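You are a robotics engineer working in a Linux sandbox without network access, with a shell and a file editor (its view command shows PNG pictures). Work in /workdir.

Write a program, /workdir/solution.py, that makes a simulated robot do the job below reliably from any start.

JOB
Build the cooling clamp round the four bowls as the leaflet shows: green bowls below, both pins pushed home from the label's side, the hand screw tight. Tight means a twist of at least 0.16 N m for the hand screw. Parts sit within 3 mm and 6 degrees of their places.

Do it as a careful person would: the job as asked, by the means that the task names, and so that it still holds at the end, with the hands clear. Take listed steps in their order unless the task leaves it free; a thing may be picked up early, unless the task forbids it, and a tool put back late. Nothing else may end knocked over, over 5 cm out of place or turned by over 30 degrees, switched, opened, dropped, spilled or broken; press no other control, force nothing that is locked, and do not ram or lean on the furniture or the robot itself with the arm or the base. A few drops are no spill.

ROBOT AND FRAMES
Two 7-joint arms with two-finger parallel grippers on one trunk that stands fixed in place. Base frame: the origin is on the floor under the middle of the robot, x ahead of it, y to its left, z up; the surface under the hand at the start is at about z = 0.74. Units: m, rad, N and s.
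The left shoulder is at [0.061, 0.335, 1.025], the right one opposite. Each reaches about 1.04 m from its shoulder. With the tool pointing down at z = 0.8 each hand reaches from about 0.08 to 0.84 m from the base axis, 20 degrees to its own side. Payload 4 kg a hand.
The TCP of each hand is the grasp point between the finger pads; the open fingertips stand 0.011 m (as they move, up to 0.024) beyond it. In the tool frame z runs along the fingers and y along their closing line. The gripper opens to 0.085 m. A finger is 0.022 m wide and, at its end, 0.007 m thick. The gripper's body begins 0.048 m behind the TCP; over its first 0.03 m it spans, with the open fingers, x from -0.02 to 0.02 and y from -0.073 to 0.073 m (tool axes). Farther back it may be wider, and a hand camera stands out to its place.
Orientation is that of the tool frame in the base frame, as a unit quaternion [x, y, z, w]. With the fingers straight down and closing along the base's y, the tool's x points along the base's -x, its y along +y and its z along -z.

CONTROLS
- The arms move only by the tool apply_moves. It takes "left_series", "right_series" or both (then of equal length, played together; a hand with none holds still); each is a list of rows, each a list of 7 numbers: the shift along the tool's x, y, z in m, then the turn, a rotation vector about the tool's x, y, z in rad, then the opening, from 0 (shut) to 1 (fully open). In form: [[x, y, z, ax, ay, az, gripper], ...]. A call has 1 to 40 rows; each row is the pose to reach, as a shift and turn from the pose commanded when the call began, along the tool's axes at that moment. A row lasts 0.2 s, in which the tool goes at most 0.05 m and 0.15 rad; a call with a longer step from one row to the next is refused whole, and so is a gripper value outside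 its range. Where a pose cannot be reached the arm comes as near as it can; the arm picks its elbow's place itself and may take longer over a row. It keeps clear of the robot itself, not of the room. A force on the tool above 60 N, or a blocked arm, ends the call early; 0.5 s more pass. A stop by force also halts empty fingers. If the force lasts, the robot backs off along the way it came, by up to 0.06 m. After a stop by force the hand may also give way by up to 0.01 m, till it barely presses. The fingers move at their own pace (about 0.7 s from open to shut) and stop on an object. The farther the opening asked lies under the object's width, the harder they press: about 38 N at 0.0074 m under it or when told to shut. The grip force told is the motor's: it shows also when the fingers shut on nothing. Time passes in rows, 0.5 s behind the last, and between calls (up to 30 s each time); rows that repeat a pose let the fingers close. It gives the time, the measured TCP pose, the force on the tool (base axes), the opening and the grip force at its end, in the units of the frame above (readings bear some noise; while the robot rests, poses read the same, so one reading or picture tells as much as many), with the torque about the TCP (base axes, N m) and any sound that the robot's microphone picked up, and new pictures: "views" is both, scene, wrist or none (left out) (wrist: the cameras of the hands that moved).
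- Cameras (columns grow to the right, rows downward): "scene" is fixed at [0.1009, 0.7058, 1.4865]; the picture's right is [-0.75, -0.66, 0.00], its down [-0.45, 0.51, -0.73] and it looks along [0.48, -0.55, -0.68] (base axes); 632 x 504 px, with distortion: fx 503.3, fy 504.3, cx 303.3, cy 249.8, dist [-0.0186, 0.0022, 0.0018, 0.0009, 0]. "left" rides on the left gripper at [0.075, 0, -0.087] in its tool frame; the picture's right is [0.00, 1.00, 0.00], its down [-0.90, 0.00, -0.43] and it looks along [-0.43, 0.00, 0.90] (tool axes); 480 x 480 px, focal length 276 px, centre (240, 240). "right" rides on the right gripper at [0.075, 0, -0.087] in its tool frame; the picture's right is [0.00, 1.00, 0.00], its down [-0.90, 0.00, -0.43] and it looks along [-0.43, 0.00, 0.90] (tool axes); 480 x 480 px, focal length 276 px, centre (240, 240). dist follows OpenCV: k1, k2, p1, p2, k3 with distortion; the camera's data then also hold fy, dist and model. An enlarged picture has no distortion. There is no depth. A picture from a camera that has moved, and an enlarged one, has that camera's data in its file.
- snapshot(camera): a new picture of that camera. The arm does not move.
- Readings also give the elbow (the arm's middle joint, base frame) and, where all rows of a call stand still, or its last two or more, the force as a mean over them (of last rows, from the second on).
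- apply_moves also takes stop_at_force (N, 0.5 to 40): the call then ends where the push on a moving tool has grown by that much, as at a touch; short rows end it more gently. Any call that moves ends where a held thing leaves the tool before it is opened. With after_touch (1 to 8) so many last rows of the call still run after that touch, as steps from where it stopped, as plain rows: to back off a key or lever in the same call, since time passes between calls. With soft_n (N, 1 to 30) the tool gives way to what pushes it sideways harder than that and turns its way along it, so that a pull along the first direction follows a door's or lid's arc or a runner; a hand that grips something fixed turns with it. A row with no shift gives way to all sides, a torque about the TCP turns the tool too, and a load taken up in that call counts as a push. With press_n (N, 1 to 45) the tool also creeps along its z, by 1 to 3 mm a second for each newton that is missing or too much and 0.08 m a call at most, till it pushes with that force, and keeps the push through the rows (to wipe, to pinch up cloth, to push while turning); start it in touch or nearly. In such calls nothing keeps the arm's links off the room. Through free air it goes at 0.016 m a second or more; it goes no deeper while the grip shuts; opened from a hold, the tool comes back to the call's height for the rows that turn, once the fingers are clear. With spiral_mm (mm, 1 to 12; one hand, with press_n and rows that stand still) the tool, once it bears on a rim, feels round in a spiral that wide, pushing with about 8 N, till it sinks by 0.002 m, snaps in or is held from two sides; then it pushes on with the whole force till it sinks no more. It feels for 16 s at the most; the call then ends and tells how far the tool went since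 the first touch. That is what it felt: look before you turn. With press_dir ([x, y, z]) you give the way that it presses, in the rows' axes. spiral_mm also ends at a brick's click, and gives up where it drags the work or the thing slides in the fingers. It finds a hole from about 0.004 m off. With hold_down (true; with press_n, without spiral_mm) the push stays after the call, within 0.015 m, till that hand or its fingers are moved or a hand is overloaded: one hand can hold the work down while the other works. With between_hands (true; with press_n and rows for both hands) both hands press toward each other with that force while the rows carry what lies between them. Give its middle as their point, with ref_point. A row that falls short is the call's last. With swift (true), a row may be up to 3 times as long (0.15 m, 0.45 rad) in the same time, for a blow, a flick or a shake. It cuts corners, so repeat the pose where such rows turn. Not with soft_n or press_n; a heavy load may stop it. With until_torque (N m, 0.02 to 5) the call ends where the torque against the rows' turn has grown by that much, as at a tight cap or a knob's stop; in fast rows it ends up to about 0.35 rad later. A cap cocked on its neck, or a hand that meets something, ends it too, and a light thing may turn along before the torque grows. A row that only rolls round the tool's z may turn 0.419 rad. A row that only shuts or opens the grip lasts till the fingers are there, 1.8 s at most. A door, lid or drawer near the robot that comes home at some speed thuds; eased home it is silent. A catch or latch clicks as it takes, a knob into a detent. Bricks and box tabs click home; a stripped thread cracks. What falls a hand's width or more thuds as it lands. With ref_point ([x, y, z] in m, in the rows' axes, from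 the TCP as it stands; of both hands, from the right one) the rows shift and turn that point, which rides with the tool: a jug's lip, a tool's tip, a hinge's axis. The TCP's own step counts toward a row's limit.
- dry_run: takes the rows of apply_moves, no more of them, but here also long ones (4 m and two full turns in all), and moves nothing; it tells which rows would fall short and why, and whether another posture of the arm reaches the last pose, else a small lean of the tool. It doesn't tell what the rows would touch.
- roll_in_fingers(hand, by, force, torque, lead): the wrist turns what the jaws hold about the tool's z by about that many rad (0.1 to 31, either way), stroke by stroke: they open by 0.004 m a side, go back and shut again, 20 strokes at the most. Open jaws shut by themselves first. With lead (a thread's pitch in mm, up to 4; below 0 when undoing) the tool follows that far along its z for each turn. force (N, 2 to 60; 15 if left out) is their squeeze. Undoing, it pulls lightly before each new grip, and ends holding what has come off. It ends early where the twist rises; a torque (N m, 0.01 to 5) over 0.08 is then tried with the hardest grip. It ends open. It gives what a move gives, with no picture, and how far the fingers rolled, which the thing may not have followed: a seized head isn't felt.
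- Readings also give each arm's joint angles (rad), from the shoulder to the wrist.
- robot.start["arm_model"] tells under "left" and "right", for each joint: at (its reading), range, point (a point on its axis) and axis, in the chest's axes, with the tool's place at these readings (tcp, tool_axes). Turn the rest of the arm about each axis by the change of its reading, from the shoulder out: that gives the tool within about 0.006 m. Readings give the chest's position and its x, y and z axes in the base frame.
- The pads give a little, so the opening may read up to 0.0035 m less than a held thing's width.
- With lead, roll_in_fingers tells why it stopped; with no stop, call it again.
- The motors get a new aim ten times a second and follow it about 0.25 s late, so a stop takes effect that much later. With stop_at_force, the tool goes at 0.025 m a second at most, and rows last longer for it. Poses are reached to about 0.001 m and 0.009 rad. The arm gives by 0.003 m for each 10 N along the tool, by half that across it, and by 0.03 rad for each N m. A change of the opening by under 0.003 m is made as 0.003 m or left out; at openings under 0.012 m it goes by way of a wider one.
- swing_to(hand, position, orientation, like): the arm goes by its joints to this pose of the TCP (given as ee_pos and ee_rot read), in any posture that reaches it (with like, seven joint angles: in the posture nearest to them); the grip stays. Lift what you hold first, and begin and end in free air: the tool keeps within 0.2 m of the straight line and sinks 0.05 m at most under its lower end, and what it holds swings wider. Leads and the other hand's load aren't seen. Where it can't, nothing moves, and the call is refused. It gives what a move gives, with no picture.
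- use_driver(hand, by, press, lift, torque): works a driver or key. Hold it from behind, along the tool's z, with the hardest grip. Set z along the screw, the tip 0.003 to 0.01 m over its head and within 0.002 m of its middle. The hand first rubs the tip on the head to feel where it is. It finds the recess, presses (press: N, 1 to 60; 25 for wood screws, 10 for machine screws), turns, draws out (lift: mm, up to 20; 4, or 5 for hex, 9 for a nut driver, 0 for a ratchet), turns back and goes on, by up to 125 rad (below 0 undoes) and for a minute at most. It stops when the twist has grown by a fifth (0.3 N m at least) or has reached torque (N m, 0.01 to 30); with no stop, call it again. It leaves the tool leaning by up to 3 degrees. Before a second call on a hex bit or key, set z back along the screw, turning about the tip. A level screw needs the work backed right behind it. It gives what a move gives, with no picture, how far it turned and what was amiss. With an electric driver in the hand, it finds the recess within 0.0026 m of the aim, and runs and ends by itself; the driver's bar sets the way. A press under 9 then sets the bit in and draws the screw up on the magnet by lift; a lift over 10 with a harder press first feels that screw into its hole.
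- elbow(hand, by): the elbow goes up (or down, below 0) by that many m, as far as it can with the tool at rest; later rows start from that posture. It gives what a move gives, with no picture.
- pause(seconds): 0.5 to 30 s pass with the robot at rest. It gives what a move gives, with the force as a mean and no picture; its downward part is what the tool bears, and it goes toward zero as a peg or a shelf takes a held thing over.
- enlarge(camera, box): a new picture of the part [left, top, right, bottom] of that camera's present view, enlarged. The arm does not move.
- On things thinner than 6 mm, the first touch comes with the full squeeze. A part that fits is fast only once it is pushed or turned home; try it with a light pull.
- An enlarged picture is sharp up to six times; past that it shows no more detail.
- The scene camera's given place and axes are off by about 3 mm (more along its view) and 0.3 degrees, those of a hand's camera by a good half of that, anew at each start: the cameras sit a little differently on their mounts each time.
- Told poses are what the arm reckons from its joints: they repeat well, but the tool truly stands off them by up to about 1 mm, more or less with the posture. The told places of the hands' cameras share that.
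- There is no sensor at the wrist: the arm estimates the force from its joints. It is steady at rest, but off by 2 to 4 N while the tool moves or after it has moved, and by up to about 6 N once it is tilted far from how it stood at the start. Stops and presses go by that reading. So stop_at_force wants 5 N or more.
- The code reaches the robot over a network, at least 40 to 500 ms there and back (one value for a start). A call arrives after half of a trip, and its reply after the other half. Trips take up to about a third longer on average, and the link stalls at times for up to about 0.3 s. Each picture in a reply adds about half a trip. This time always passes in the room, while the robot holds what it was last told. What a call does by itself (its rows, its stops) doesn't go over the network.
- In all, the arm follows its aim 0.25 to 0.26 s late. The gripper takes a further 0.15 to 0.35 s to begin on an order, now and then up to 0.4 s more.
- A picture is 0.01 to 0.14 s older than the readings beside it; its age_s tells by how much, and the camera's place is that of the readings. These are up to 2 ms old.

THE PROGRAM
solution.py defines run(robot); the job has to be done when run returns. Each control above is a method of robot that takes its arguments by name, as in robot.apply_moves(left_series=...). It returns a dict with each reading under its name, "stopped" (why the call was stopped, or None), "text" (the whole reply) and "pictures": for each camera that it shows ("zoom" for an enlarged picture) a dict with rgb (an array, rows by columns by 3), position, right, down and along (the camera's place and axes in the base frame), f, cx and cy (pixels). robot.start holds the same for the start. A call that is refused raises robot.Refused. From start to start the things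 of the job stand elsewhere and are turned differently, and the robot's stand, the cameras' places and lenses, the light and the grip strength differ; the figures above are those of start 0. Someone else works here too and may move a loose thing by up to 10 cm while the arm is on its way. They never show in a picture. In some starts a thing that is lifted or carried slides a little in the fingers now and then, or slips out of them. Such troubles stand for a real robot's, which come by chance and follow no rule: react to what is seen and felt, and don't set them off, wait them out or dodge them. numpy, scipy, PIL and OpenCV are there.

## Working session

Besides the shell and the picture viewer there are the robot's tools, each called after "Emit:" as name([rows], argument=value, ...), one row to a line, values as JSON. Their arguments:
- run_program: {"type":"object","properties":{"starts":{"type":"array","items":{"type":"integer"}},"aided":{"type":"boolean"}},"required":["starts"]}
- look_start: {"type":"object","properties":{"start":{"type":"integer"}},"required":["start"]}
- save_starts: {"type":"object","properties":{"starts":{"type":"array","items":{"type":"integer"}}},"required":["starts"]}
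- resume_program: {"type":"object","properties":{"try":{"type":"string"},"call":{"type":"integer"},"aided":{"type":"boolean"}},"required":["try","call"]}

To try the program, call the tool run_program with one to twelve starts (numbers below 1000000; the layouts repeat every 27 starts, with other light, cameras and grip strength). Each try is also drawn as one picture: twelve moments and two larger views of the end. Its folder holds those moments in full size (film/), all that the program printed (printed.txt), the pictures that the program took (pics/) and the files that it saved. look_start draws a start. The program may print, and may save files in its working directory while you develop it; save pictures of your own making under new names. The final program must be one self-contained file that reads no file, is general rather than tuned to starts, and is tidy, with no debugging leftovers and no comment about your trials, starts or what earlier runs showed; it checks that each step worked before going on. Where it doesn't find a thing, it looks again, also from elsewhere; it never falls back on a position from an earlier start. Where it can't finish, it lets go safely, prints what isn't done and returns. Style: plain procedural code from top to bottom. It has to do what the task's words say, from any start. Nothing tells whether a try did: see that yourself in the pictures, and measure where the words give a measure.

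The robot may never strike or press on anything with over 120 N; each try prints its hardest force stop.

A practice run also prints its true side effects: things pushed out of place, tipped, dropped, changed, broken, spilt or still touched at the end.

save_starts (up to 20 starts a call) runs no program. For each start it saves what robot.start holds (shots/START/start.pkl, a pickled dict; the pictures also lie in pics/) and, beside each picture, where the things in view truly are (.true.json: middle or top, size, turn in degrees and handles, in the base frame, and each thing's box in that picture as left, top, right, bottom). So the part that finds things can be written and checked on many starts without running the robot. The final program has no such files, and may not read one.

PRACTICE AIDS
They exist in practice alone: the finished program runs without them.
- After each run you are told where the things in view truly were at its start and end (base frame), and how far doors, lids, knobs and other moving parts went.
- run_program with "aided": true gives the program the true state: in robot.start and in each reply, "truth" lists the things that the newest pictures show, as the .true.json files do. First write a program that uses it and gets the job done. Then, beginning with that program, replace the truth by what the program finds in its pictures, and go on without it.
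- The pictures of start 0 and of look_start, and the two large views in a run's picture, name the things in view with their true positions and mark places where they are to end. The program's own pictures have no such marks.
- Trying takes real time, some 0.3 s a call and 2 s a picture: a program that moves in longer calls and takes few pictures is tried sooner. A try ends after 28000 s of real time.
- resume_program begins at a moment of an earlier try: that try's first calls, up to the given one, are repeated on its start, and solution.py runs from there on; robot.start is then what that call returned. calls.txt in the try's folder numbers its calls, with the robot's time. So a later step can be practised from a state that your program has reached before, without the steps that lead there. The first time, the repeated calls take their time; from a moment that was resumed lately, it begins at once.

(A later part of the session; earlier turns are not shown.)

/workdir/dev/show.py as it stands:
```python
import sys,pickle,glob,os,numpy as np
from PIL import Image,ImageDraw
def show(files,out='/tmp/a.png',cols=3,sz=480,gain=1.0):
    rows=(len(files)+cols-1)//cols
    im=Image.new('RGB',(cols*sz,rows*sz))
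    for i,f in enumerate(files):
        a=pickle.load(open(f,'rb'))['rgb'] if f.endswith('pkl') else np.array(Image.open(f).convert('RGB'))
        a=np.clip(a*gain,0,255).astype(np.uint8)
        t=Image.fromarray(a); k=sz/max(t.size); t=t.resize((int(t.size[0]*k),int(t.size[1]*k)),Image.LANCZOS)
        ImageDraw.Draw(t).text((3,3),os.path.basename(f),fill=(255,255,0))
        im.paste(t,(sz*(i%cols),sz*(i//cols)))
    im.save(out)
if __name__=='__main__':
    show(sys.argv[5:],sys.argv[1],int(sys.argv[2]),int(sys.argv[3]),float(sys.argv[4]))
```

View /tmp/a.png

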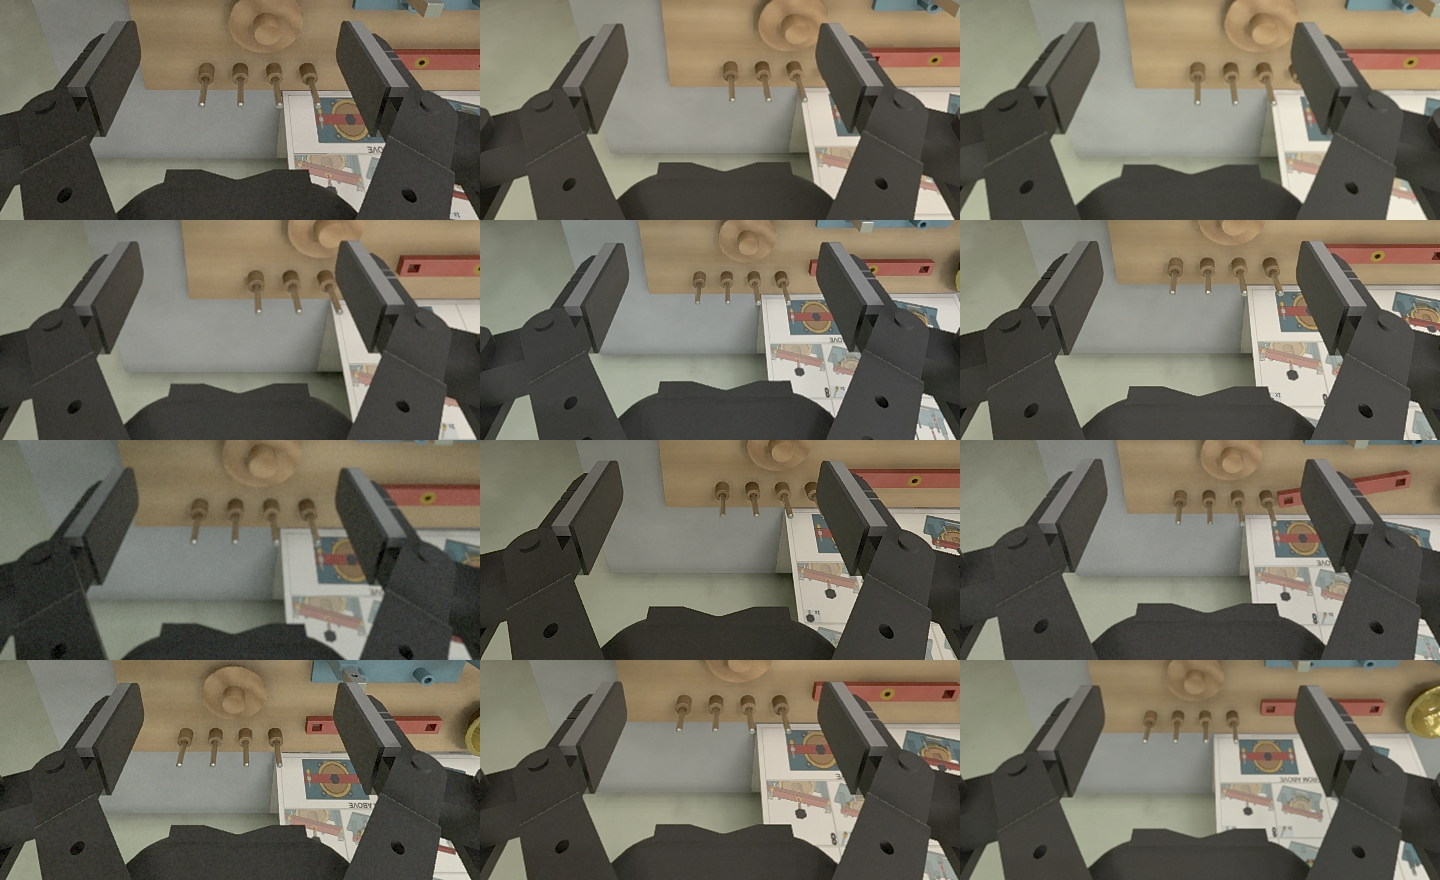

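```bash
cd /workdir; cat > dev/ex_head.py <<'E'
import numpy as np, pickle
from scipy.spatial.transform import Rotation as Rot
from PIL import Image
np.set_printoptions(precision=4,suppress=True,linewidth=200)
def look_R(yaw=0, pitch=0, roll=0):
    return Rot.from_euler('z',yaw,degrees=True)*Rot.from_euler('y',-pitch,degrees=True)*Rot.from_euler('x',roll,degrees=True)*Rot.from_quat([0,1,0,0])
CAM=np.array([0.075,0,-0.087]); CAMDIR=np.array([-0.43,0,0.903])
class X:
    def __init__(s,robot):
        s.r=robot; s.st=dict(robot.start); s.n=0
        s.g={h:min(1,s.st[h+'_finger_gap']/0.085) if s.st[h+'_grip_force']<2 else 0. for h in ['left','right']}
        s.cmd={h:s.pose(h) for h in s.g}
    def pose(s,h): return np.array(s.st[h+'_ee_pos']),Rot.from_quat(s.st[h+'_ee_rot'])
    def rep(s,h,tag=''):
        st=s.st
        extra=[l for l in st['text'].split('\n') if not l.startswith(('left_','right_','chest','time','left joints','right joints'))]
        print(f"{st['time']:.1f}",h[0],tag,'at',st[h+'_ee_pos'],'F',st[h+'_ft_force'],'T',st[h+'_wrist_torque'],'gap',st[h+'_finger_gap'],st[h+'_grip_force'],st['stopped'] or '',extra or '')
    def go(s,h,p=None,R=None,g=None,step=0.04,hold=1,d=None,tag='',rstep=0.12,**kw):
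        p0,R0=s.cmd[h]
        if R is None: R=R0
        if p is None: p=p0
        if d is not None: p=p+np.array(d)
        p=np.array(p,float)
        if g is None: g=s.g[h]
        s.g[h]=g
        d=R0.inv().apply(p-p0); a=(R0.inv()*R).as_rotvec()
        n=int(max(np.linalg.norm(d)/step,np.linalg.norm(a)/rstep))+1
        rows=[[*(d*i/n),*(a*i/n),g] for i in range(1,n+1)]
        rows+=[rows[-1]]*hold
        if 'press_dir' in kw: kw['press_dir']=list(R0.inv().apply(kw['press_dir']))
        s.st=s.r.apply_moves(**{h+'_series':rows},**kw)
        pm,Rm=s.pose(h)
        if s.st['stopped'] or 'press_n' in kw or 'soft_n' in kw or np.linalg.norm(pm-p)>0.012: s.cmd[h]=(pm,Rm)
        else: s.cmd[h]=(p,R)
        s.rep(h,f"{tag} err {np.round((pm-p)*1000,1)} {np.round((Rm*R.inv()).as_rotvec()*1000)}")
        return s.st
    def grip(s,h,w,**kw): return s.go(h,g=min(1,max(0,w/0.085)),hold=3,tag='grip',**kw)
    def sync(s,h): s.cmd[h]=s.pose(h)
    def aim(s,h,P,yaw,pitch,dist,off=0):
        R=look_R(yaw,pitch)
        v=Rot.from_euler('y',off,degrees=True).apply(CAMDIR)
        p=np.array(P)-R.apply(v)*dist-R.apply(CAM)
        return s.go(h,p,R)
    def zoom(s,h,P,half,name):
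        if h=='scene':
            c=s.r.start['pictures']['scene'] if 'scene' in s.r.start.get('pictures',{}) else None
            if c is None: c=dict(position=np.array([0.1009,0.7058,1.4865]),right=np.array([-0.7496,-0.6619,0.0]),down=np.array([-0.453,0.5131,-0.7291]),along=np.array([0.4826,-0.5465,-0.6845]),f=503.3,cx=303.3,cy=249.8)
            q=np.array(P)-c['position'];z=q@c['along'];u=c['cx']+c['f']*(q@c['right'])/z;v=c['cy']+c['f']*(q@c['down'])/z;hp=max(40,c['f']*half/z)
        else:
            p,R=s.pose(h)
            q=R.inv().apply(np.array(P)-p)-CAM
            z=q@CAMDIR; u=240+276*q[1]/z; v=240+276*(q@np.array([-0.903,0,-0.43]))/z
            hp=max(40,276*half/z); hp=min(hp,240)
            u=np.clip(u,hp,480-hp);v=np.clip(v,hp,480-hp)
        r=s.r.enlarge(camera=h,box=[int(u-hp),int(v-hp),int(u-hp)+int(2*hp),int(v-hp)+int(2*hp)])
        pic=dict(r['pictures']['zoom'])
        for k in ['left','right']: pic[k+'_ee']=(r.get(k+'_ee_pos'),r.get(k+'_ee_rot'))
        pickle.dump(pic,open(f'{s.n:02d}_{name}.pkl','wb')); s.n+=1
        s.truth=r.get('truth')
        return pic
    def tr(s,name):
        for t in s.truth or []:
            if name in t['name']: print('   truth',t['name'],t['centre'],t['yaw'],t['tilt'],t['foot_top_z'])
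E
cat dev/ex_head.py - > solution.py <<'E'
def run(robot):
    x=X(robot); h='right'
    y0=0.03
    x.go('left',[0.45,0.35,1.05],look_R())
    R=look_R(0,20)
    for i,(sx,sy) in enumerate([(1,1),(1,-1),(-1,1),(-1,-1)]):
        rod=np.array([0.735,y0-0.175-0.055*i,0.820])
        x.go(h,[0.62,rod[1],0.95],R,g=0.45)
        x.go(h,rod+[0,0,0.05],R)
        if i==0: x.zoom(h,rod,0.06,'pre')
        x.go(h,rod,R,step=0.02)
        x.grip(h,0)
        x.go(h,d=[0,0,0.04],step=0.01)
        x.go(h,d=[0,0,0.10])
        if i==0: x.zoom(h,x.pose(h)[0]+[0,0,-0.03],0.06,'held'); x.tr('rod')
        S=np.array([0.545+sx*0.0522,y0+sy*0.0522,0.784])
        off=np.array([[0,0,0],[0.0015,0,0],[0,0.0025,0],[0,0,0]][i])
        x.go(h,[S[0],S[1],0.96])
        x.go(h,S+off+[0,0,0.068+0.006],hold=3)
        x.zoom(h,S,0.02,'above')
        x.go(h,d=[0,0,-0.04],step=0.004,stop_at_force=8,hold=0)
        x.zoom(h,S,0.02,'in');x.tr('rod')
        x.go(h,press_n=20,press_dir=[0,0,-1],hold=8,tag='press')
        x.zoom(h,S,0.02,'pressed');x.tr('rod')
        x.grip(h,0.03)
        x.go(h,d=[0,0,0.12])
    x.zoom(h,[0.545,y0,0.8],0.12,'done');x.tr('rod')
    x.go(h,[0.5,-0.3,1.0],look_R())
E
```

```text
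(no output)
```

Emit:
run_program(starts=[0], aided=true)

```text
start 0: the program ran to its end; ended at 123 s after 65 calls; force stops 0; side effects: none; picture: runs/005_start0/film.png
truly, at the start (base frame, m): guide rod middle [0.735, -0.145, 0.789], turned -90.0 degrees; guide rod middle [0.735, -0.2, 0.789], turned -90.0 degrees; guide rod middle [0.735, -0.255, 0.789], turned -90.0 degrees; guide rod middle [0.735, -0.31, 0.789], turned -90.0 degrees; green foil bowl middle [0.733, 0.433, 0.769], turned -118.0 degrees; green foil bowl middle [0.486, 0.25, 0.769], turned 102.0 degrees; gold foil bowl middle [0.702, 0.247, 0.769], turned -90.0 degrees; gold foil bowl middle [0.504, 0.447, 0.769], turned 123.0 degrees; wooden former middle [0.625, -0.22, 0.78], turned -90.0 degrees; yoke bar middle [0.71, 0.03, 0.759], turned -90.0 degrees; locking pin middle [0.519, -0.155, 0.767], turned -90.0 degrees; locking pin middle [0.519, -0.22, 0.767], turned -90.0 degrees; hand screw middle [0.505, -0.3, 0.777], turned 90.0 degrees; clamp base middle [0.545, 0.03, 0.815], turned -90.0 degrees; clamp parts board middle [0.62, 0.03, 0.759], turned -90.0 degrees
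truly, at the end (base frame, m): guide rod middle [0.597, 0.082, 0.799], turned -91.0 degrees; guide rod middle [0.555, -0.008, 0.779], turned -114.0 degrees; guide rod middle [0.494, 0.082, 0.799], turned -90.0 degrees; guide rod middle [0.494, -0.021, 0.799], turned -90.0 degrees; green foil bowl middle [0.733, 0.433, 0.769], turned -118.0 degrees; green foil bowl middle [0.486, 0.25, 0.769], turned 102.0 degrees; gold foil bowl middle [0.702, 0.247, 0.769], turned -90.0 degrees; gold foil bowl middle [0.504, 0.447, 0.769], turned 123.0 degrees; wooden former middle [0.625, -0.22, 0.78], turned -90.0 degrees; yoke bar middle [0.71, 0.03, 0.759], turned -90.0 degrees; locking pin middle [0.519, -0.155, 0.767], turned -90.0 degrees; locking pin middle [0.519, -0.22, 0.767], turned -90.0 degrees; hand screw middle [0.505, -0.3, 0.777], turned 90.0 degrees; clamp base middle [0.545, 0.03, 0.815], turned -90.0 degrees; clamp parts board middle [0.62, 0.03, 0.759], turned -90.0 degrees
.16, -0.39, -0.1] gap 0.0384 0.0  
98.1 r grip err [-0.1 -0.3 -0.1] [ 2. -1.  0.] at [0.7349, -0.3103, 0.8199] F [-0.9, 2.1, -0.9] T [-0.26, -0.23, -0.18] gap 0.0101 37.8  
100.3 r  err [ 0.2 -0.2  0.1] [ 2. -1. -2.] at [0.7352, -0.3102, 0.8601] F [-1.1, 1.3, -2.3] T [-0.19, -0.22, -0.14] gap 0.0101 37.6  
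102.0 r  err [ 0.4 -0.3  0.5] [ 2. -1.  0.] at [0.7354, -0.3103, 0.9605] F [-3.4, 2.0, -2.1] T [-0.18, -0.52, -0.23] gap 0.0101 37.8  
105.1 r  err [ 0.2  0.2 -0.8] [ 2. -1.  0.] at [0.493, -0.022, 0.9592] F [-1.8, 0.6, -1.1] T [-0.01, -0.41, -0.03] gap 0.0101 38.1  
107.2 r  err [ 0.1  0.5 -0.6] [ 2. -1.  0.] at [0.4929, -0.0217, 0.8574] F [-2.1, 2.2, -0.1] T [-0.33, -0.36, -0.02] gap 0.0101 38.1  
110.8 r  err [ 0.3  1.2 11.7] [ 8. -1.  1.] at [0.4931, -0.021, 0.8297] F [-3.4, 3.3, -2.4] T [-0.05, -0.29, 0.02] gap 0.0101 38.0 stopped in row 11 (right hand): the force on the tool changed by as much as was asked; the commanded pose now lies on the row's line, as far along as the tool got ["stopped in row 11 (right hand): the force on the tool changed by as much as was asked; the commanded pose now lies on the row's line, as far along as the tool got"]
   truth guide rod [0.597, 0.082, 0.799] -91.0 0 [0.762, 0.837]
   truth guide rod [0.555, -0.008, 0.779] -114.0 110 [0.761, 0.797]
   truth guide rod [0.494, 0.082, 0.799] -90.0 0 [0.762, 0.837]
   truth guide rod [0.494, -0.022, 0.8] -90.0 1 [0.762, 0.837]
114.0 r press err [ 0.4  0.5 -0.1] [-4. -6. -1.] at [0.4935, -0.0205, 0.8296] F [-7.2, 0.2, 19.7] T [-0.22, -0.13, 0.01] gap 0.0101 37.5  
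   truth guide rod [0.597, 0.082, 0.799] -91.0 0 [0.762, 0.837]
   truth guide rod [0.555, -0.008, 0.779] -114.0 110 [0.761, 0.797]
   truth guide rod [0.494, 0.082, 0.799] -90.0 0 [0.762, 0.837]
   truth guide rod [0.494, -0.021, 0.799] -90.0 0 [0.762, 0.837]
117.5 r grip err [-0.3 -0.4  0.1] [0. 0. 0.] at [0.4932, -0.0209, 0.8297] F [-1.6, 2.1, -1.3] T [-0.24, -0.21, -0.11] gap 0.0305 0.1  
119.2 r  err [  0.   -1.  -11.5] [-4.  6.  1.] at [0.4935, -0.0215, 0.9381] F [-1.7, 2.8, -3.0] T [-0.34, -0.34, -0.17] gap 0.0305 0.1  
   truth guide rod [0.597, 0.082, 0.799] -91.0 0 [0.762, 0.837]
   truth guide rod [0.555, -0.008, 0.779] -114.0 110 [0.761, 0.797]
   truth guide rod [0.494, 0.082, 0.799] -90.0 0 [0.762, 0.837]
   truth guide rod [0.494, -0.021, 0.799] -90.0 0 [0.762, 0.837]
122.5 r  err [  0.3  -1.6 -10.3] [-4.  6.  2.] at [0.5003, -0.3016, 0.9897] F [-2.4, 1.6, -0.1] T [-0.07, -0.3, -0.03] gap 0.0305 0.1
```

```bash
cd /workdir/runs/005_start0; cut -c1-230 printed.txt | grep -v truth | head -50; python3 ../../dev/show.py /tmp/a.png 5 380 1.4 0*.pkl 1*.pkl
```

```text
2.2 l  err [-0.6  0.5  0.5] [0. 0. 2.] at [0.4494, 0.3505, 1.0505] F [0.7, 0.4, -1.5] T [-0.03, 0.03, -0.08] gap 0.0851 0.1  
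4.3 r  err [-0.2  0.2  0.6] [2. 1. 0.] at [0.6198, -0.1448, 0.9506] F [-1.9, 2.1, 0.3] T [-0.26, -0.28, -0.35] gap 0.0381 0.1  
6.2 r  err [-0.1 -1.  -0.4] [ 2.  1. -2.] at [0.7349, -0.146, 0.8696] F [-0.8, 0.2, 0.9] T [0.05, 0.01, 0.02] gap 0.0381 0.1  
8.4 r  err [ 0.5 -0.2  0.4] [ 2. -1. -2.] at [0.7355, -0.1452, 0.8204] F [-1.5, 0.9, -1.0] T [-0.14, -0.32, 0.0] gap 0.0381 0.1  
11.0 r grip err [ 0.4 -0.2  0.3] [4. 1. 1.] at [0.7354, -0.1452, 0.8203] F [-1.6, 1.2, -1.2] T [-0.15, -0.34, -0.01] gap 0.0101 38.0  
13.1 r  err [ 0.  -0.1  0.5] [ 2. -1. -2.] at [0.735, -0.1451, 0.8605] F [-2.3, 2.1, -2.0] T [-0.38, -0.5, -0.11] gap 0.0101 37.8  
14.8 r  err [-0.1 -0.7  0.2] [ 2.  1. -2.] at [0.7349, -0.1457, 0.9602] F [-2.8, 1.1, -1.9] T [-0.11, -0.43, -0.05] gap 0.0101 37.8  
18.1 r  err [ 0.2 -0.3  0.3] [2. 1. 0.] at [0.5974, 0.0819, 0.9603] F [-1.6, 1.0, -2.2] T [-0.12, -0.24, -0.07] gap 0.0101 37.3  
20.2 r  err [ 0.1 -0.5  0.2] [ 4.  3. -1.] at [0.5973, 0.0817, 0.8582] F [0.3, 3.4, -1.5] T [-0.24, 0.25, 0.0] gap 0.0101 37.6  
23.1 r  err [ 0.2  0.1 23.2] [ 2.  1. -2.] at [0.5974, 0.0823, 0.8412] F [-0.9, 1.6, 1.0] T [-0.22, -0.05, 0.03] gap 0.0101 38.1 stopped in row 7 (right hand): the force on the tool changed by as much as was asked; the commanded p
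26.4 r press err [0.  0.5 0. ] [-0. -2. -0.] at [0.5974, 0.0828, 0.8412] F [-6.7, -2.8, 19.2] T [-0.43, 0.17, 0.02] gap 0.0101 37.6  
29.5 r grip err [0.6 0.6 0. ] [0. 2. 0.] at [0.598, 0.0834, 0.8412] F [-1.7, 1.4, -1.5] T [-0.2, -0.35, -0.01] gap 0.0305 0.0  
31.3 r  err [ -0.4  -1.  -14.8] [2. 2. 2.] at [0.597, 0.0818, 0.9464] F [-1.3, 1.2, -0.7] T [-0.09, -0.21, -0.15] gap 0.0305 0.0  
34.8 r  err [ 0.  -0.   1.1] [ 2. -1. -2.] at [0.62, -0.2, 0.9511] F [-3.2, 2.0, -0.5] T [-0.27, -0.56, -0.03] gap 0.0384 0.1  
36.9 r  err [0.2 0.4 1.6] [-4. -3. -1.] at [0.7352, -0.1996, 0.8716] F [-2.1, 0.6, -1.4] T [-0.2, -0.39, -0.06] gap 0.0384 0.1  
39.3 r  err [ 0.4 -0.9  2.6] [-4. -3. -1.] at [0.7354, -0.2009, 0.8226] F [-0.8, 3.0, 0.0] T [-0.5, -0.03, -0.18] gap 0.0384 0.0  
41.6 r grip err [ 0.2 -0.1  1.1] [-4. -3. -1.] at [0.7352, -0.2001, 0.8211] F [-0.3, 3.0, -0.7] T [-0.12, -0.06, -0.03] gap 0.0101 38.1  
43.7 r  err [ 0.4 -0.2  1.2] [-4. -3. -1.] at [0.7354, -0.2002, 0.8612] F [-1.5, 0.7, -2.0] T [-0.02, -0.26, -0.13] gap 0.0101 37.9  
45.4 r  err [-0.1 -0.4  2. ] [-4. -3. -1.] at [0.7349, -0.2004, 0.962] F [-1.4, 2.6, -0.2] T [-0.42, -0.02, -0.06] gap 0.0101 37.9  
47.6 r  err [0.3 0.8 1.2] [-4. -1. -1.] at [0.5975, -0.0214, 0.9612] F [-1.9, 0.5, -1.8] T [-0.13, -0.29, -0.14] gap 0.0101 37.6  
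49.7 r  err [ 0.4 -0.3  0.7] [-4. -1. -1.] at [0.5991, -0.0225, 0.8587] F [-1.1, 1.4, -1.2] T [-0.28, -0.18, -0.02] gap 0.0101 37.9  
52.1 r  err [ 0.6 -0.3 37. ] [-4. -1. -1.] at [0.5993, -0.0225, 0.855] F [-1.2, 1.4, -1.8] T [-0.25, -0.28, -0.09] gap 0.0101 37.9 stopped in row 4 (right hand): the force on the tool changed by as much as was asked; the commanded
55.3 r press err [ 0.9  1.  -0.1] [-0. -8.  0.] at [0.6002, -0.0215, 0.8549] F [-5.3, -1.5, 19.4] T [-0.43, -0.01, -0.12] gap 0.0101 37.6  
58.5 r grip err [0.2 0.1 0. ] [0. 0. 0.] at [0.6004, -0.0214, 0.8549] F [-1.1, 1.1, 1.0] T [-0.19, -0.19, -0.17] gap 0.0305 0.2  
60.3 r  err [  0.4  -0.4 -13.8] [ 0. 10. -0.] at [0.6006, -0.0219, 0.9611] F [-2.2, 2.0, -0.8] T [-0.31, -0.23, -0.14] gap 0.0305 0.1  
62.8 r  err [-0.6 -0.9 -0.7] [ 0. -3.  0.] at [0.6194, -0.2559, 0.9493] F [-2.7, 4.0, -0.8] T [-0.6, -0.5, -0.32] gap 0.0384 0.0  
64.7 r  err [-0.5 -0.2 -0.8] [ 0. -3.  0.] at [0.7345, -0.2552, 0.8692] F [-0.5, 1.3, -0.4] T [-0.25, -0.2, -0.1] gap 0.0384 0.1  
66.3 r  err [-0.2 -0.7 -0.2] [ 0. -3.  0.] at [0.7348, -0.2557, 0.8198] F [-0.7, 0.4, -2.4] T [0.03, -0.26, -0.1] gap 0.0384 0.0  
68.6 r grip err [-0.3 -0.5 -0.3] [ 2. -3.  0.] at [0.7347, -0.2555, 0.8197] F [-2.1, 2.0, -1.6] T [-0.05, -0.38, -0.11] gap 0.0101 37.8  
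70.8 r  err [-0.5 -0.5 -0.4] [ 0. -3.  0.] at [0.7345, -0.2555, 0.8596] F [-0.5, 1.6, -0.8] T [-0.27, -0.21, -0.1] gap 0.0101 38.4  
72.5 r  err [-0.5 -0.5  0. ] [ 0. -3.  0.] at [0.7345, -0.2555, 0.96] F [-0.8, 1.5, -1.6] T [-0.09, -0.18, -0.09] gap 0.0101 37.4  
75.8 r  err [-0.5  0.1 -0.8] [ 2. -3.  0.] at [0.4923, 0.0823, 0.9592] F [-1.1, 1.1, -1.8] T [-0.07, -0.32, -0.12] gap 0.0101 38.0  
77.8 r  err [ 0.2 -0.5 -1.1] [ 0. -3.  0.] at [0.493, 0.0842, 0.8569] F [-3.2, 1.9, -1.5] T [-0.24, -0.55, 0.07] gap 0.0101 38.2  
80.3 r  err [ 0.6 -0.9 34. ] [ 0. -3.  0.] at [0.4934, 0.0838, 0.852] F [-1.6, -0.3, 2.0] T [-0.2, -0.11, -0.12] gap 0.0101 38.3 stopped in row 4 (right hand): the force on the tool changed by as much as was asked; the commanded p
83.5 r press err [ -0.6  -0.7 -22.6] [-6. -2. -1.] at [0.4928, 0.0831, 0.8294] F [-6.6, -7.8, 20.4] T [-0.5, 0.05, -0.06] gap 0.0101 37.7  
87.0 r grip err [-0.2  0.1  0.1] [0. 0. 0.] at [0.4926, 0.0832, 0.8295] F [-1.2, 0.5, 0.5] T [-0.16, -0.17, -0.03] gap 0.0305 0.0  
88.8 r  err [  0.2   0.8 -11.1] [ 8.  4. -1.] at [0.493, 0.0839, 0.9383] F [-2.6, 1.1, -1.1] T [-0.18, -0.4, -0.28] gap 0.0305 0.0  
92.2 r  err [  0.6   0.7 -14.1] [6. 5. 1.] at [0.6206, -0.3093, 0.9359] F [-0.9, 0.0, -0.5] T [-0.07, -0.26, -0.07] gap 0.0384 0.1  
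94.2 r  err [0.5 0.2 0.2] [2. 1. 0.] at [0.7355, -0.3098, 0.8702] F [-1.2, 3.9, -1.2] T [-0.47, -0.31, -0.26] gap 0.0384 0.1  
95.8 r  err [-0.1  0.2 -0.4] [ 2. -1.  0.] at [0.7349, -0.3098, 0.8196] F [-1.8, 0.9, -2.1] T [-0.16, -0.39, -0.1] gap 0.0384 0.0  
98.1 r grip err [-0.1 -0.3 -0.1] [ 2. -1.  0.] at [0.7349, -0.3103, 0.8199] F [-0.9, 2.1, -0.9] T [-0.26, -0.23, -0.18] gap 0.0101 37.8  
100.3 r  err [ 0.2 -0.2  0.1] [ 2. -1. -2.] at [0.7352, -0.3102, 0.8601] F [-1.1, 1.3, -2.3] T [-0.19, -0.22, -0.14] gap 0.0101 37.6  
102.0 r  err [ 0.4 -0.3  0.5] [ 2. -1.  0.] at [0.7354, -0.3103, 0.9605] F [-3.4, 2.0, -2.1] T [-0.18, -0.52, -0.23] gap 0.0101 37.8  
105.1 r  err [ 0.2  0.2 -0.8] [ 2. -1.  0.] at [0.493, -0.022, 0.9592] F [-1.8, 0.6, -1.1] T [-0.01, -0.41, -0.03] gap 0.0101 38.1  
107.2 r  err [ 0.1  0.5 -0.6] [ 2. -1.  0.] at [0.4929, -0.0217, 0.8574] F [-2.1, 2.2, -0.1] T [-0.33, -0.36, -0.02] gap 0.0101 38.1  
110.8 r  err [ 0.3  1.2 11.7] [ 8. -1.  1.] at [0.4931, -0.021, 0.8297] F [-3.4, 3.3, -2.4] T [-0.05, -0.29, 0.02] gap 0.0101 38.0 stopped in row 11 (right hand): the force on the tool changed by as much as was asked; the commande
114.0 r press err [ 0.4  0.5 -0.1] [-4. -6. -1.] at [0.4935, -0.0205, 0.8296] F [-7.2, 0.2, 19.7] T [-0.22, -0.13, 0.01] gap 0.0101 37.5  
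117.5 r grip err [-0.3 -0.4  0.1] [0. 0. 0.] at [0.4932, -0.0209, 0.8297] F [-1.6, 2.1, -1.3] T [-0.24, -0.21, -0.11] gap 0.0305 0.1  
119.2 r  err [  0.   -1.  -11.5] [-4.  6.  1.] at [0.4935, -0.0215, 0.9381] F [-1.7, 2.8, -3.0] T [-0.34, -0.34, -0.17] gap 0.0305 0.1  
122.5 r  err [  0.3  -1.6 -10.3] [-4.  6.  2.] at [0.5003, -0.3016, 0.9897] F [-2.4, 1.6, -0.1] T [-0.07, -0.3, -0.03] gap 0.0305 0.1  
```

View /tmp/a.png

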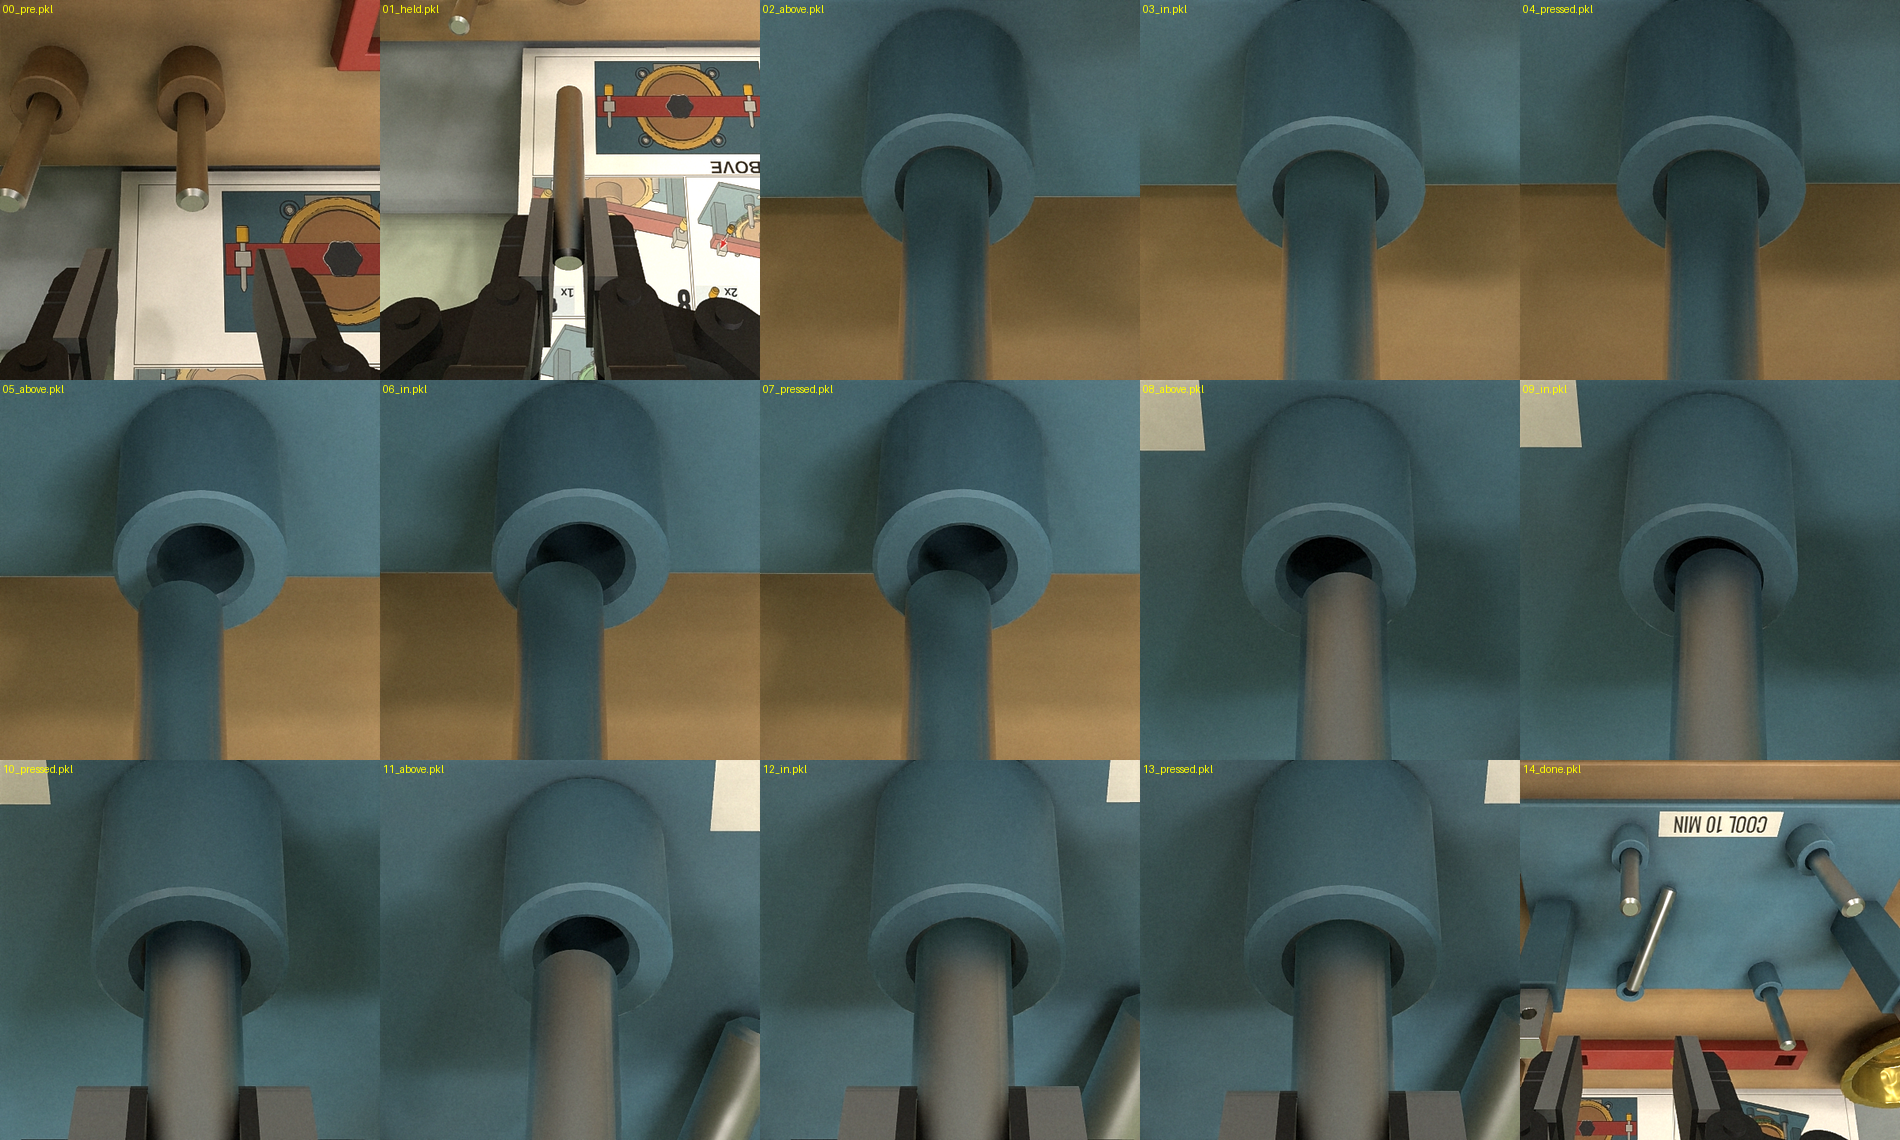

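```bash
cd /workdir; cat dev/ex_head.py - > solution.py <<'E'
def run(robot):
    x=X(robot); h='right'
    y0=0.03
    x.go('left',[0.45,0.35,1.05],look_R())
    R=look_R(0,20)
    for i,(sx,sy) in enumerate([(1,1),(1,-1),(-1,1),(-1,-1)]):
        rod=np.array([0.735,y0-0.175-0.055*i,0.820])
        x.go(h,[0.62,rod[1],0.95],R,g=0.45,hold=4);x.sync(h)
        x.go(h,rod+[0,0,0.05],R)
        x.go(h,rod,R,step=0.02)
        x.grip(h,0)
        x.go(h,d=[0,0,0.04],step=0.01)
        x.go(h,d=[0,0,0.10])
        S=np.array([0.545+sx*0.0516,y0+sy*0.0516,0.784])
        off=np.array([[0,0,0],[0.003,0,0],[0,-0.003,0],[0,0,0]][i])
        x.go(h,[S[0],S[1],0.96])
        x.go(h,S+off+[0,0,0.068+0.016],hold=3)
        x.go(h,d=[0,0,-0.05],step=0.004,stop_at_force=8,hold=0)
        if i==0:
            x.go(h,hold=3,tag='still')
            x.go(h,d=[0,0,0.002],hold=3,tag='up2')
            x.go(h,d=[0,0,-0.02],step=0.002,stop_at_force=25,hold=0)
            x.go(h,hold=3,tag='still')
        else:
            x.go(h,press_n=15,press_dir=[0,0,-1],hold=8,tag='press',spiral_mm=5)
            x.go(h,hold=3,tag='still')
            if i==1:
                x.go(h,d=[0,0,0.002],hold=3,tag='up2')
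                x.go(h,press_n=15,press_dir=[0,0,-1],hold=8,tag='press')
                x.go(h,hold=3,tag='still')
                x.go(h,d=[0,0,0.002],hold=3,tag='up2')
        x.grip(h,0.03)
        x.go(h,d=[0,0,0.002],hold=3,tag='up2')
        x.go(h,d=[0,0,0.12],hold=3);x.sync(h)
    x.zoom(h,[0.545,y0,0.8],0.12,'done');x.tr('rod')
    x.go(h,[0.5,-0.3,1.0],look_R())
    h='left'
    B=np.array([0.486,0.25,0.786])
    for tilt,depth in [(30,0.015),(45,0.015),(15,0.012),(0,0.008)]:
        R=look_R(90,0,-tilt); z=R.apply([0,0,1])
        rim=B+[-0.0615,0,-0.002]
        p=rim+z*(depth-0.0235)
        x.go(h,p-z*0.05+[0,0,0.05],R,g=0.35)
        x.go(h,p-z*0.04,R)
        x.go(h,p,R,step=0.01)
        x.grip(h,0)
        x.go(h,d=[0,0,0.04],step=0.01)
        x.zoom(h,B+[-0.03,0,0.04],0.09,f'held{tilt}');x.tr('green')
        x.zoom('scene',B+[-0.03,0,0.04],0.11,f'held{tilt}')
        x.go(h,d=[0,0,-0.04],step=0.01)
        x.grip(h,0.03)
        x.go(h,p-z*0.04,R)
        x.zoom('scene',B,0.11,f'down{tilt}');x.tr('green')
        B[:2]=min([t['centre'][:2] for t in x.truth if 'green' in t['name']],key=lambda c:c[0])
E
```

```text
(no output)
```

Emit:
run_program(starts=[0], aided=true)

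```text
start 0: the program ran to its end; ended at 250 s after 109 calls; force stops 0; side effects: none; picture: runs/006_start0/film.png
truly, at the start (base frame, m): guide rod middle [0.735, -0.145, 0.789], turned -90.0 degrees; guide rod middle [0.735, -0.2, 0.789], turned -90.0 degrees; guide rod middle [0.735, -0.255, 0.789], turned -90.0 degrees; guide rod middle [0.735, -0.31, 0.789], turned -90.0 degrees; green foil bowl middle [0.733, 0.433, 0.769], turned -118.0 degrees; green foil bowl middle [0.486, 0.25, 0.769], turned 102.0 degrees; gold foil bowl middle [0.702, 0.247, 0.769], turned -90.0 degrees; gold foil bowl middle [0.504, 0.447, 0.769], turned 123.0 degrees; wooden former middle [0.625, -0.22, 0.78], turned -90.0 degrees; yoke bar middle [0.71, 0.03, 0.759], turned -90.0 degrees; locking pin middle [0.519, -0.155, 0.767], turned -90.0 degrees; locking pin middle [0.519, -0.22, 0.767], turned -90.0 degrees; hand screw middle [0.505, -0.3, 0.777], turned 90.0 degrees; clamp base middle [0.545, 0.03, 0.815], turned -90.0 degrees; clamp parts board middle [0.62, 0.03, 0.759], turned -90.0 degrees
truly, at the end (base frame, m): guide rod middle [0.596, 0.081, 0.799], turned -90.0 degrees; guide rod middle [0.596, -0.021, 0.799], turned -90.0 degrees; guide rod middle [0.493, 0.081, 0.799], turned -90.0 degrees; guide rod middle [0.494, -0.022, 0.799], turned -89.0 degrees; green foil bowl middle [0.733, 0.433, 0.769], turned -118.0 degrees; green foil bowl middle [0.511, 0.274, 0.769], turned 133.0 degrees; gold foil bowl middle [0.702, 0.247, 0.769], turned -90.0 degrees; gold foil bowl middle [0.504, 0.447, 0.769], turned 123.0 degrees; wooden former middle [0.625, -0.22, 0.78], turned -90.0 degrees; yoke bar middle [0.71, 0.03, 0.759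], turned -90.0 degrees; locking pin middle [0.519, -0.155, 0.767], turned -90.0 degrees; locking pin middle [0.519, -0.22, 0.767], turned -90.0 degrees; hand screw middle [0.505, -0.3, 0.777], turned 90.0 degrees; clamp base middle [0.545, 0.03, 0.815], turned -90.0 degrees; clamp parts board middle [0.62, 0.03, 0.759], turned -90.0 degrees
 gap 0.03 0.0  
222.8 l grip err [ 2.  -0.6  1.6] [  1. -18.   2.] at [0.4235, 0.2494, 0.7967] F [1.4, -0.5, 2.9] T [0.06, -0.14, -0.16] gap 0.0123 38.0  
224.9 l  err [ 0.7 -0.3 -0.7] [-0. -2.  3.] at [0.4222, 0.2497, 0.8344] F [-0.4, 0.1, -1.8] T [-0.04, -0.07, -0.18] gap 0.0073 38.2  
   truth green foil bowl [0.733, 0.433, 0.769] -118.0 0 [0.752, 0.786]
   truth green foil bowl [0.463, 0.252, 0.788] 103.0 33 [0.729, 0.846]
228.1 l  err [-0.3 -0.5  4.3] [ -0. -22.   0.] at [0.4212, 0.2495, 0.7994] F [-3.9, 0.9, 10.0] T [-0.05, -0.29, -0.01] gap 0.0076 35.9  
231.1 l grip err [-0.3 -0.6  4.6] [  0. -25.   0.] at [0.4212, 0.2494, 0.7997] F [1.6, -1.6, -1.4] T [0.22, 0.28, 0.12] gap 0.03 0.0  
232.6 l  err [ 0.1 -0.1 -0.7] [ 1. -1.  0.] at [0.4113, 0.2499, 0.833] F [2.1, -2.1, -1.6] T [0.29, 0.24, 0.0] gap 0.03 0.1  
   truth green foil bowl [0.733, 0.433, 0.769] -118.0 0 [0.752, 0.786]
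   truth green foil bowl [0.46, 0.252, 0.769] 105.0 0 [0.752, 0.786]
234.8 l  err [ 0.7  0.3 -0.5] [-1. -7.  0.] at [0.3992, 0.2523, 0.899] F [2.8, -0.1, -2.6] T [0.11, 0.27, -0.12] gap 0.03 0.2  
236.3 l  err [ 0.7 -0.6 -0.7] [-0. -3.  0.] at [0.3992, 0.2514, 0.8388] F [1.1, -0.1, -0.6] T [-0.05, 0.09, -0.07] gap 0.03 0.0  
238.4 l  err [ 0.8 -0.2 -0.6] [-0. -3.  3.] at [0.3993, 0.2518, 0.7989] F [1.1, -0.1, -1.6] T [0.07, 0.22, 0.01] gap 0.03 0.1  
240.7 l grip err [ 1.2 -0.4  1.7] [ -0. -14.   1.] at [0.3997, 0.2516, 0.8012] F [0.9, -0.4, 2.8] T [0.07, -0.06, -0.05] gap 0.0129 38.3  
242.5 l  err [ 0.6 -0.1 -0.1] [-0. -6.  0.] at [0.3991, 0.2519, 0.8394] F [1.6, -0.8, 0.2] T [0.08, 0.3, -0.12] gap 0.0 30.3 stopped in row 6 (left hand): the held thing left the tool; the commanded pose is now the measured one ['stopped in row 6 (left hand): the held thing left the tool; the commanded pose is now the measured one']
   truth green foil bowl [0.733, 0.433, 0.769] -118.0 0 [0.752, 0.786]
   truth green foil bowl [0.471, 0.251, 0.769] 105.0 0 [0.752, 0.786]
245.7 l  err [-0.3 -0.4 -0.2] [-0.  3.  1.] at [0.3988, 0.2515, 0.7992] F [1.7, 0.2, -1.9] T [-0.1, 0.27, -0.06] gap 0.0 30.1  
247.9 l grip err [-0.2 -0.3  0. ] [-0.  0.  1.] at [0.3989, 0.2516, 0.7994] F [1.7, 0.3, -1.9] T [-0.07, 0.26, -0.05] gap 0.03 0.1  
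249.4 l  err [-0.2 -0.4  0.1] [-0. -6.  1.] at [0.3983, 0.2516, 0.8396] F [1.2, 0.1, -1.9] T [0.12, 0.05, -0.01] gap 0.03 0.0  
   truth green foil bowl [0.733, 0.433, 0.769] -118.0 0 [0.752, 0.786]
   truth green foil bowl [0.511, 0.274, 0.769] 133.0 0 [0.752, 0.786]
```

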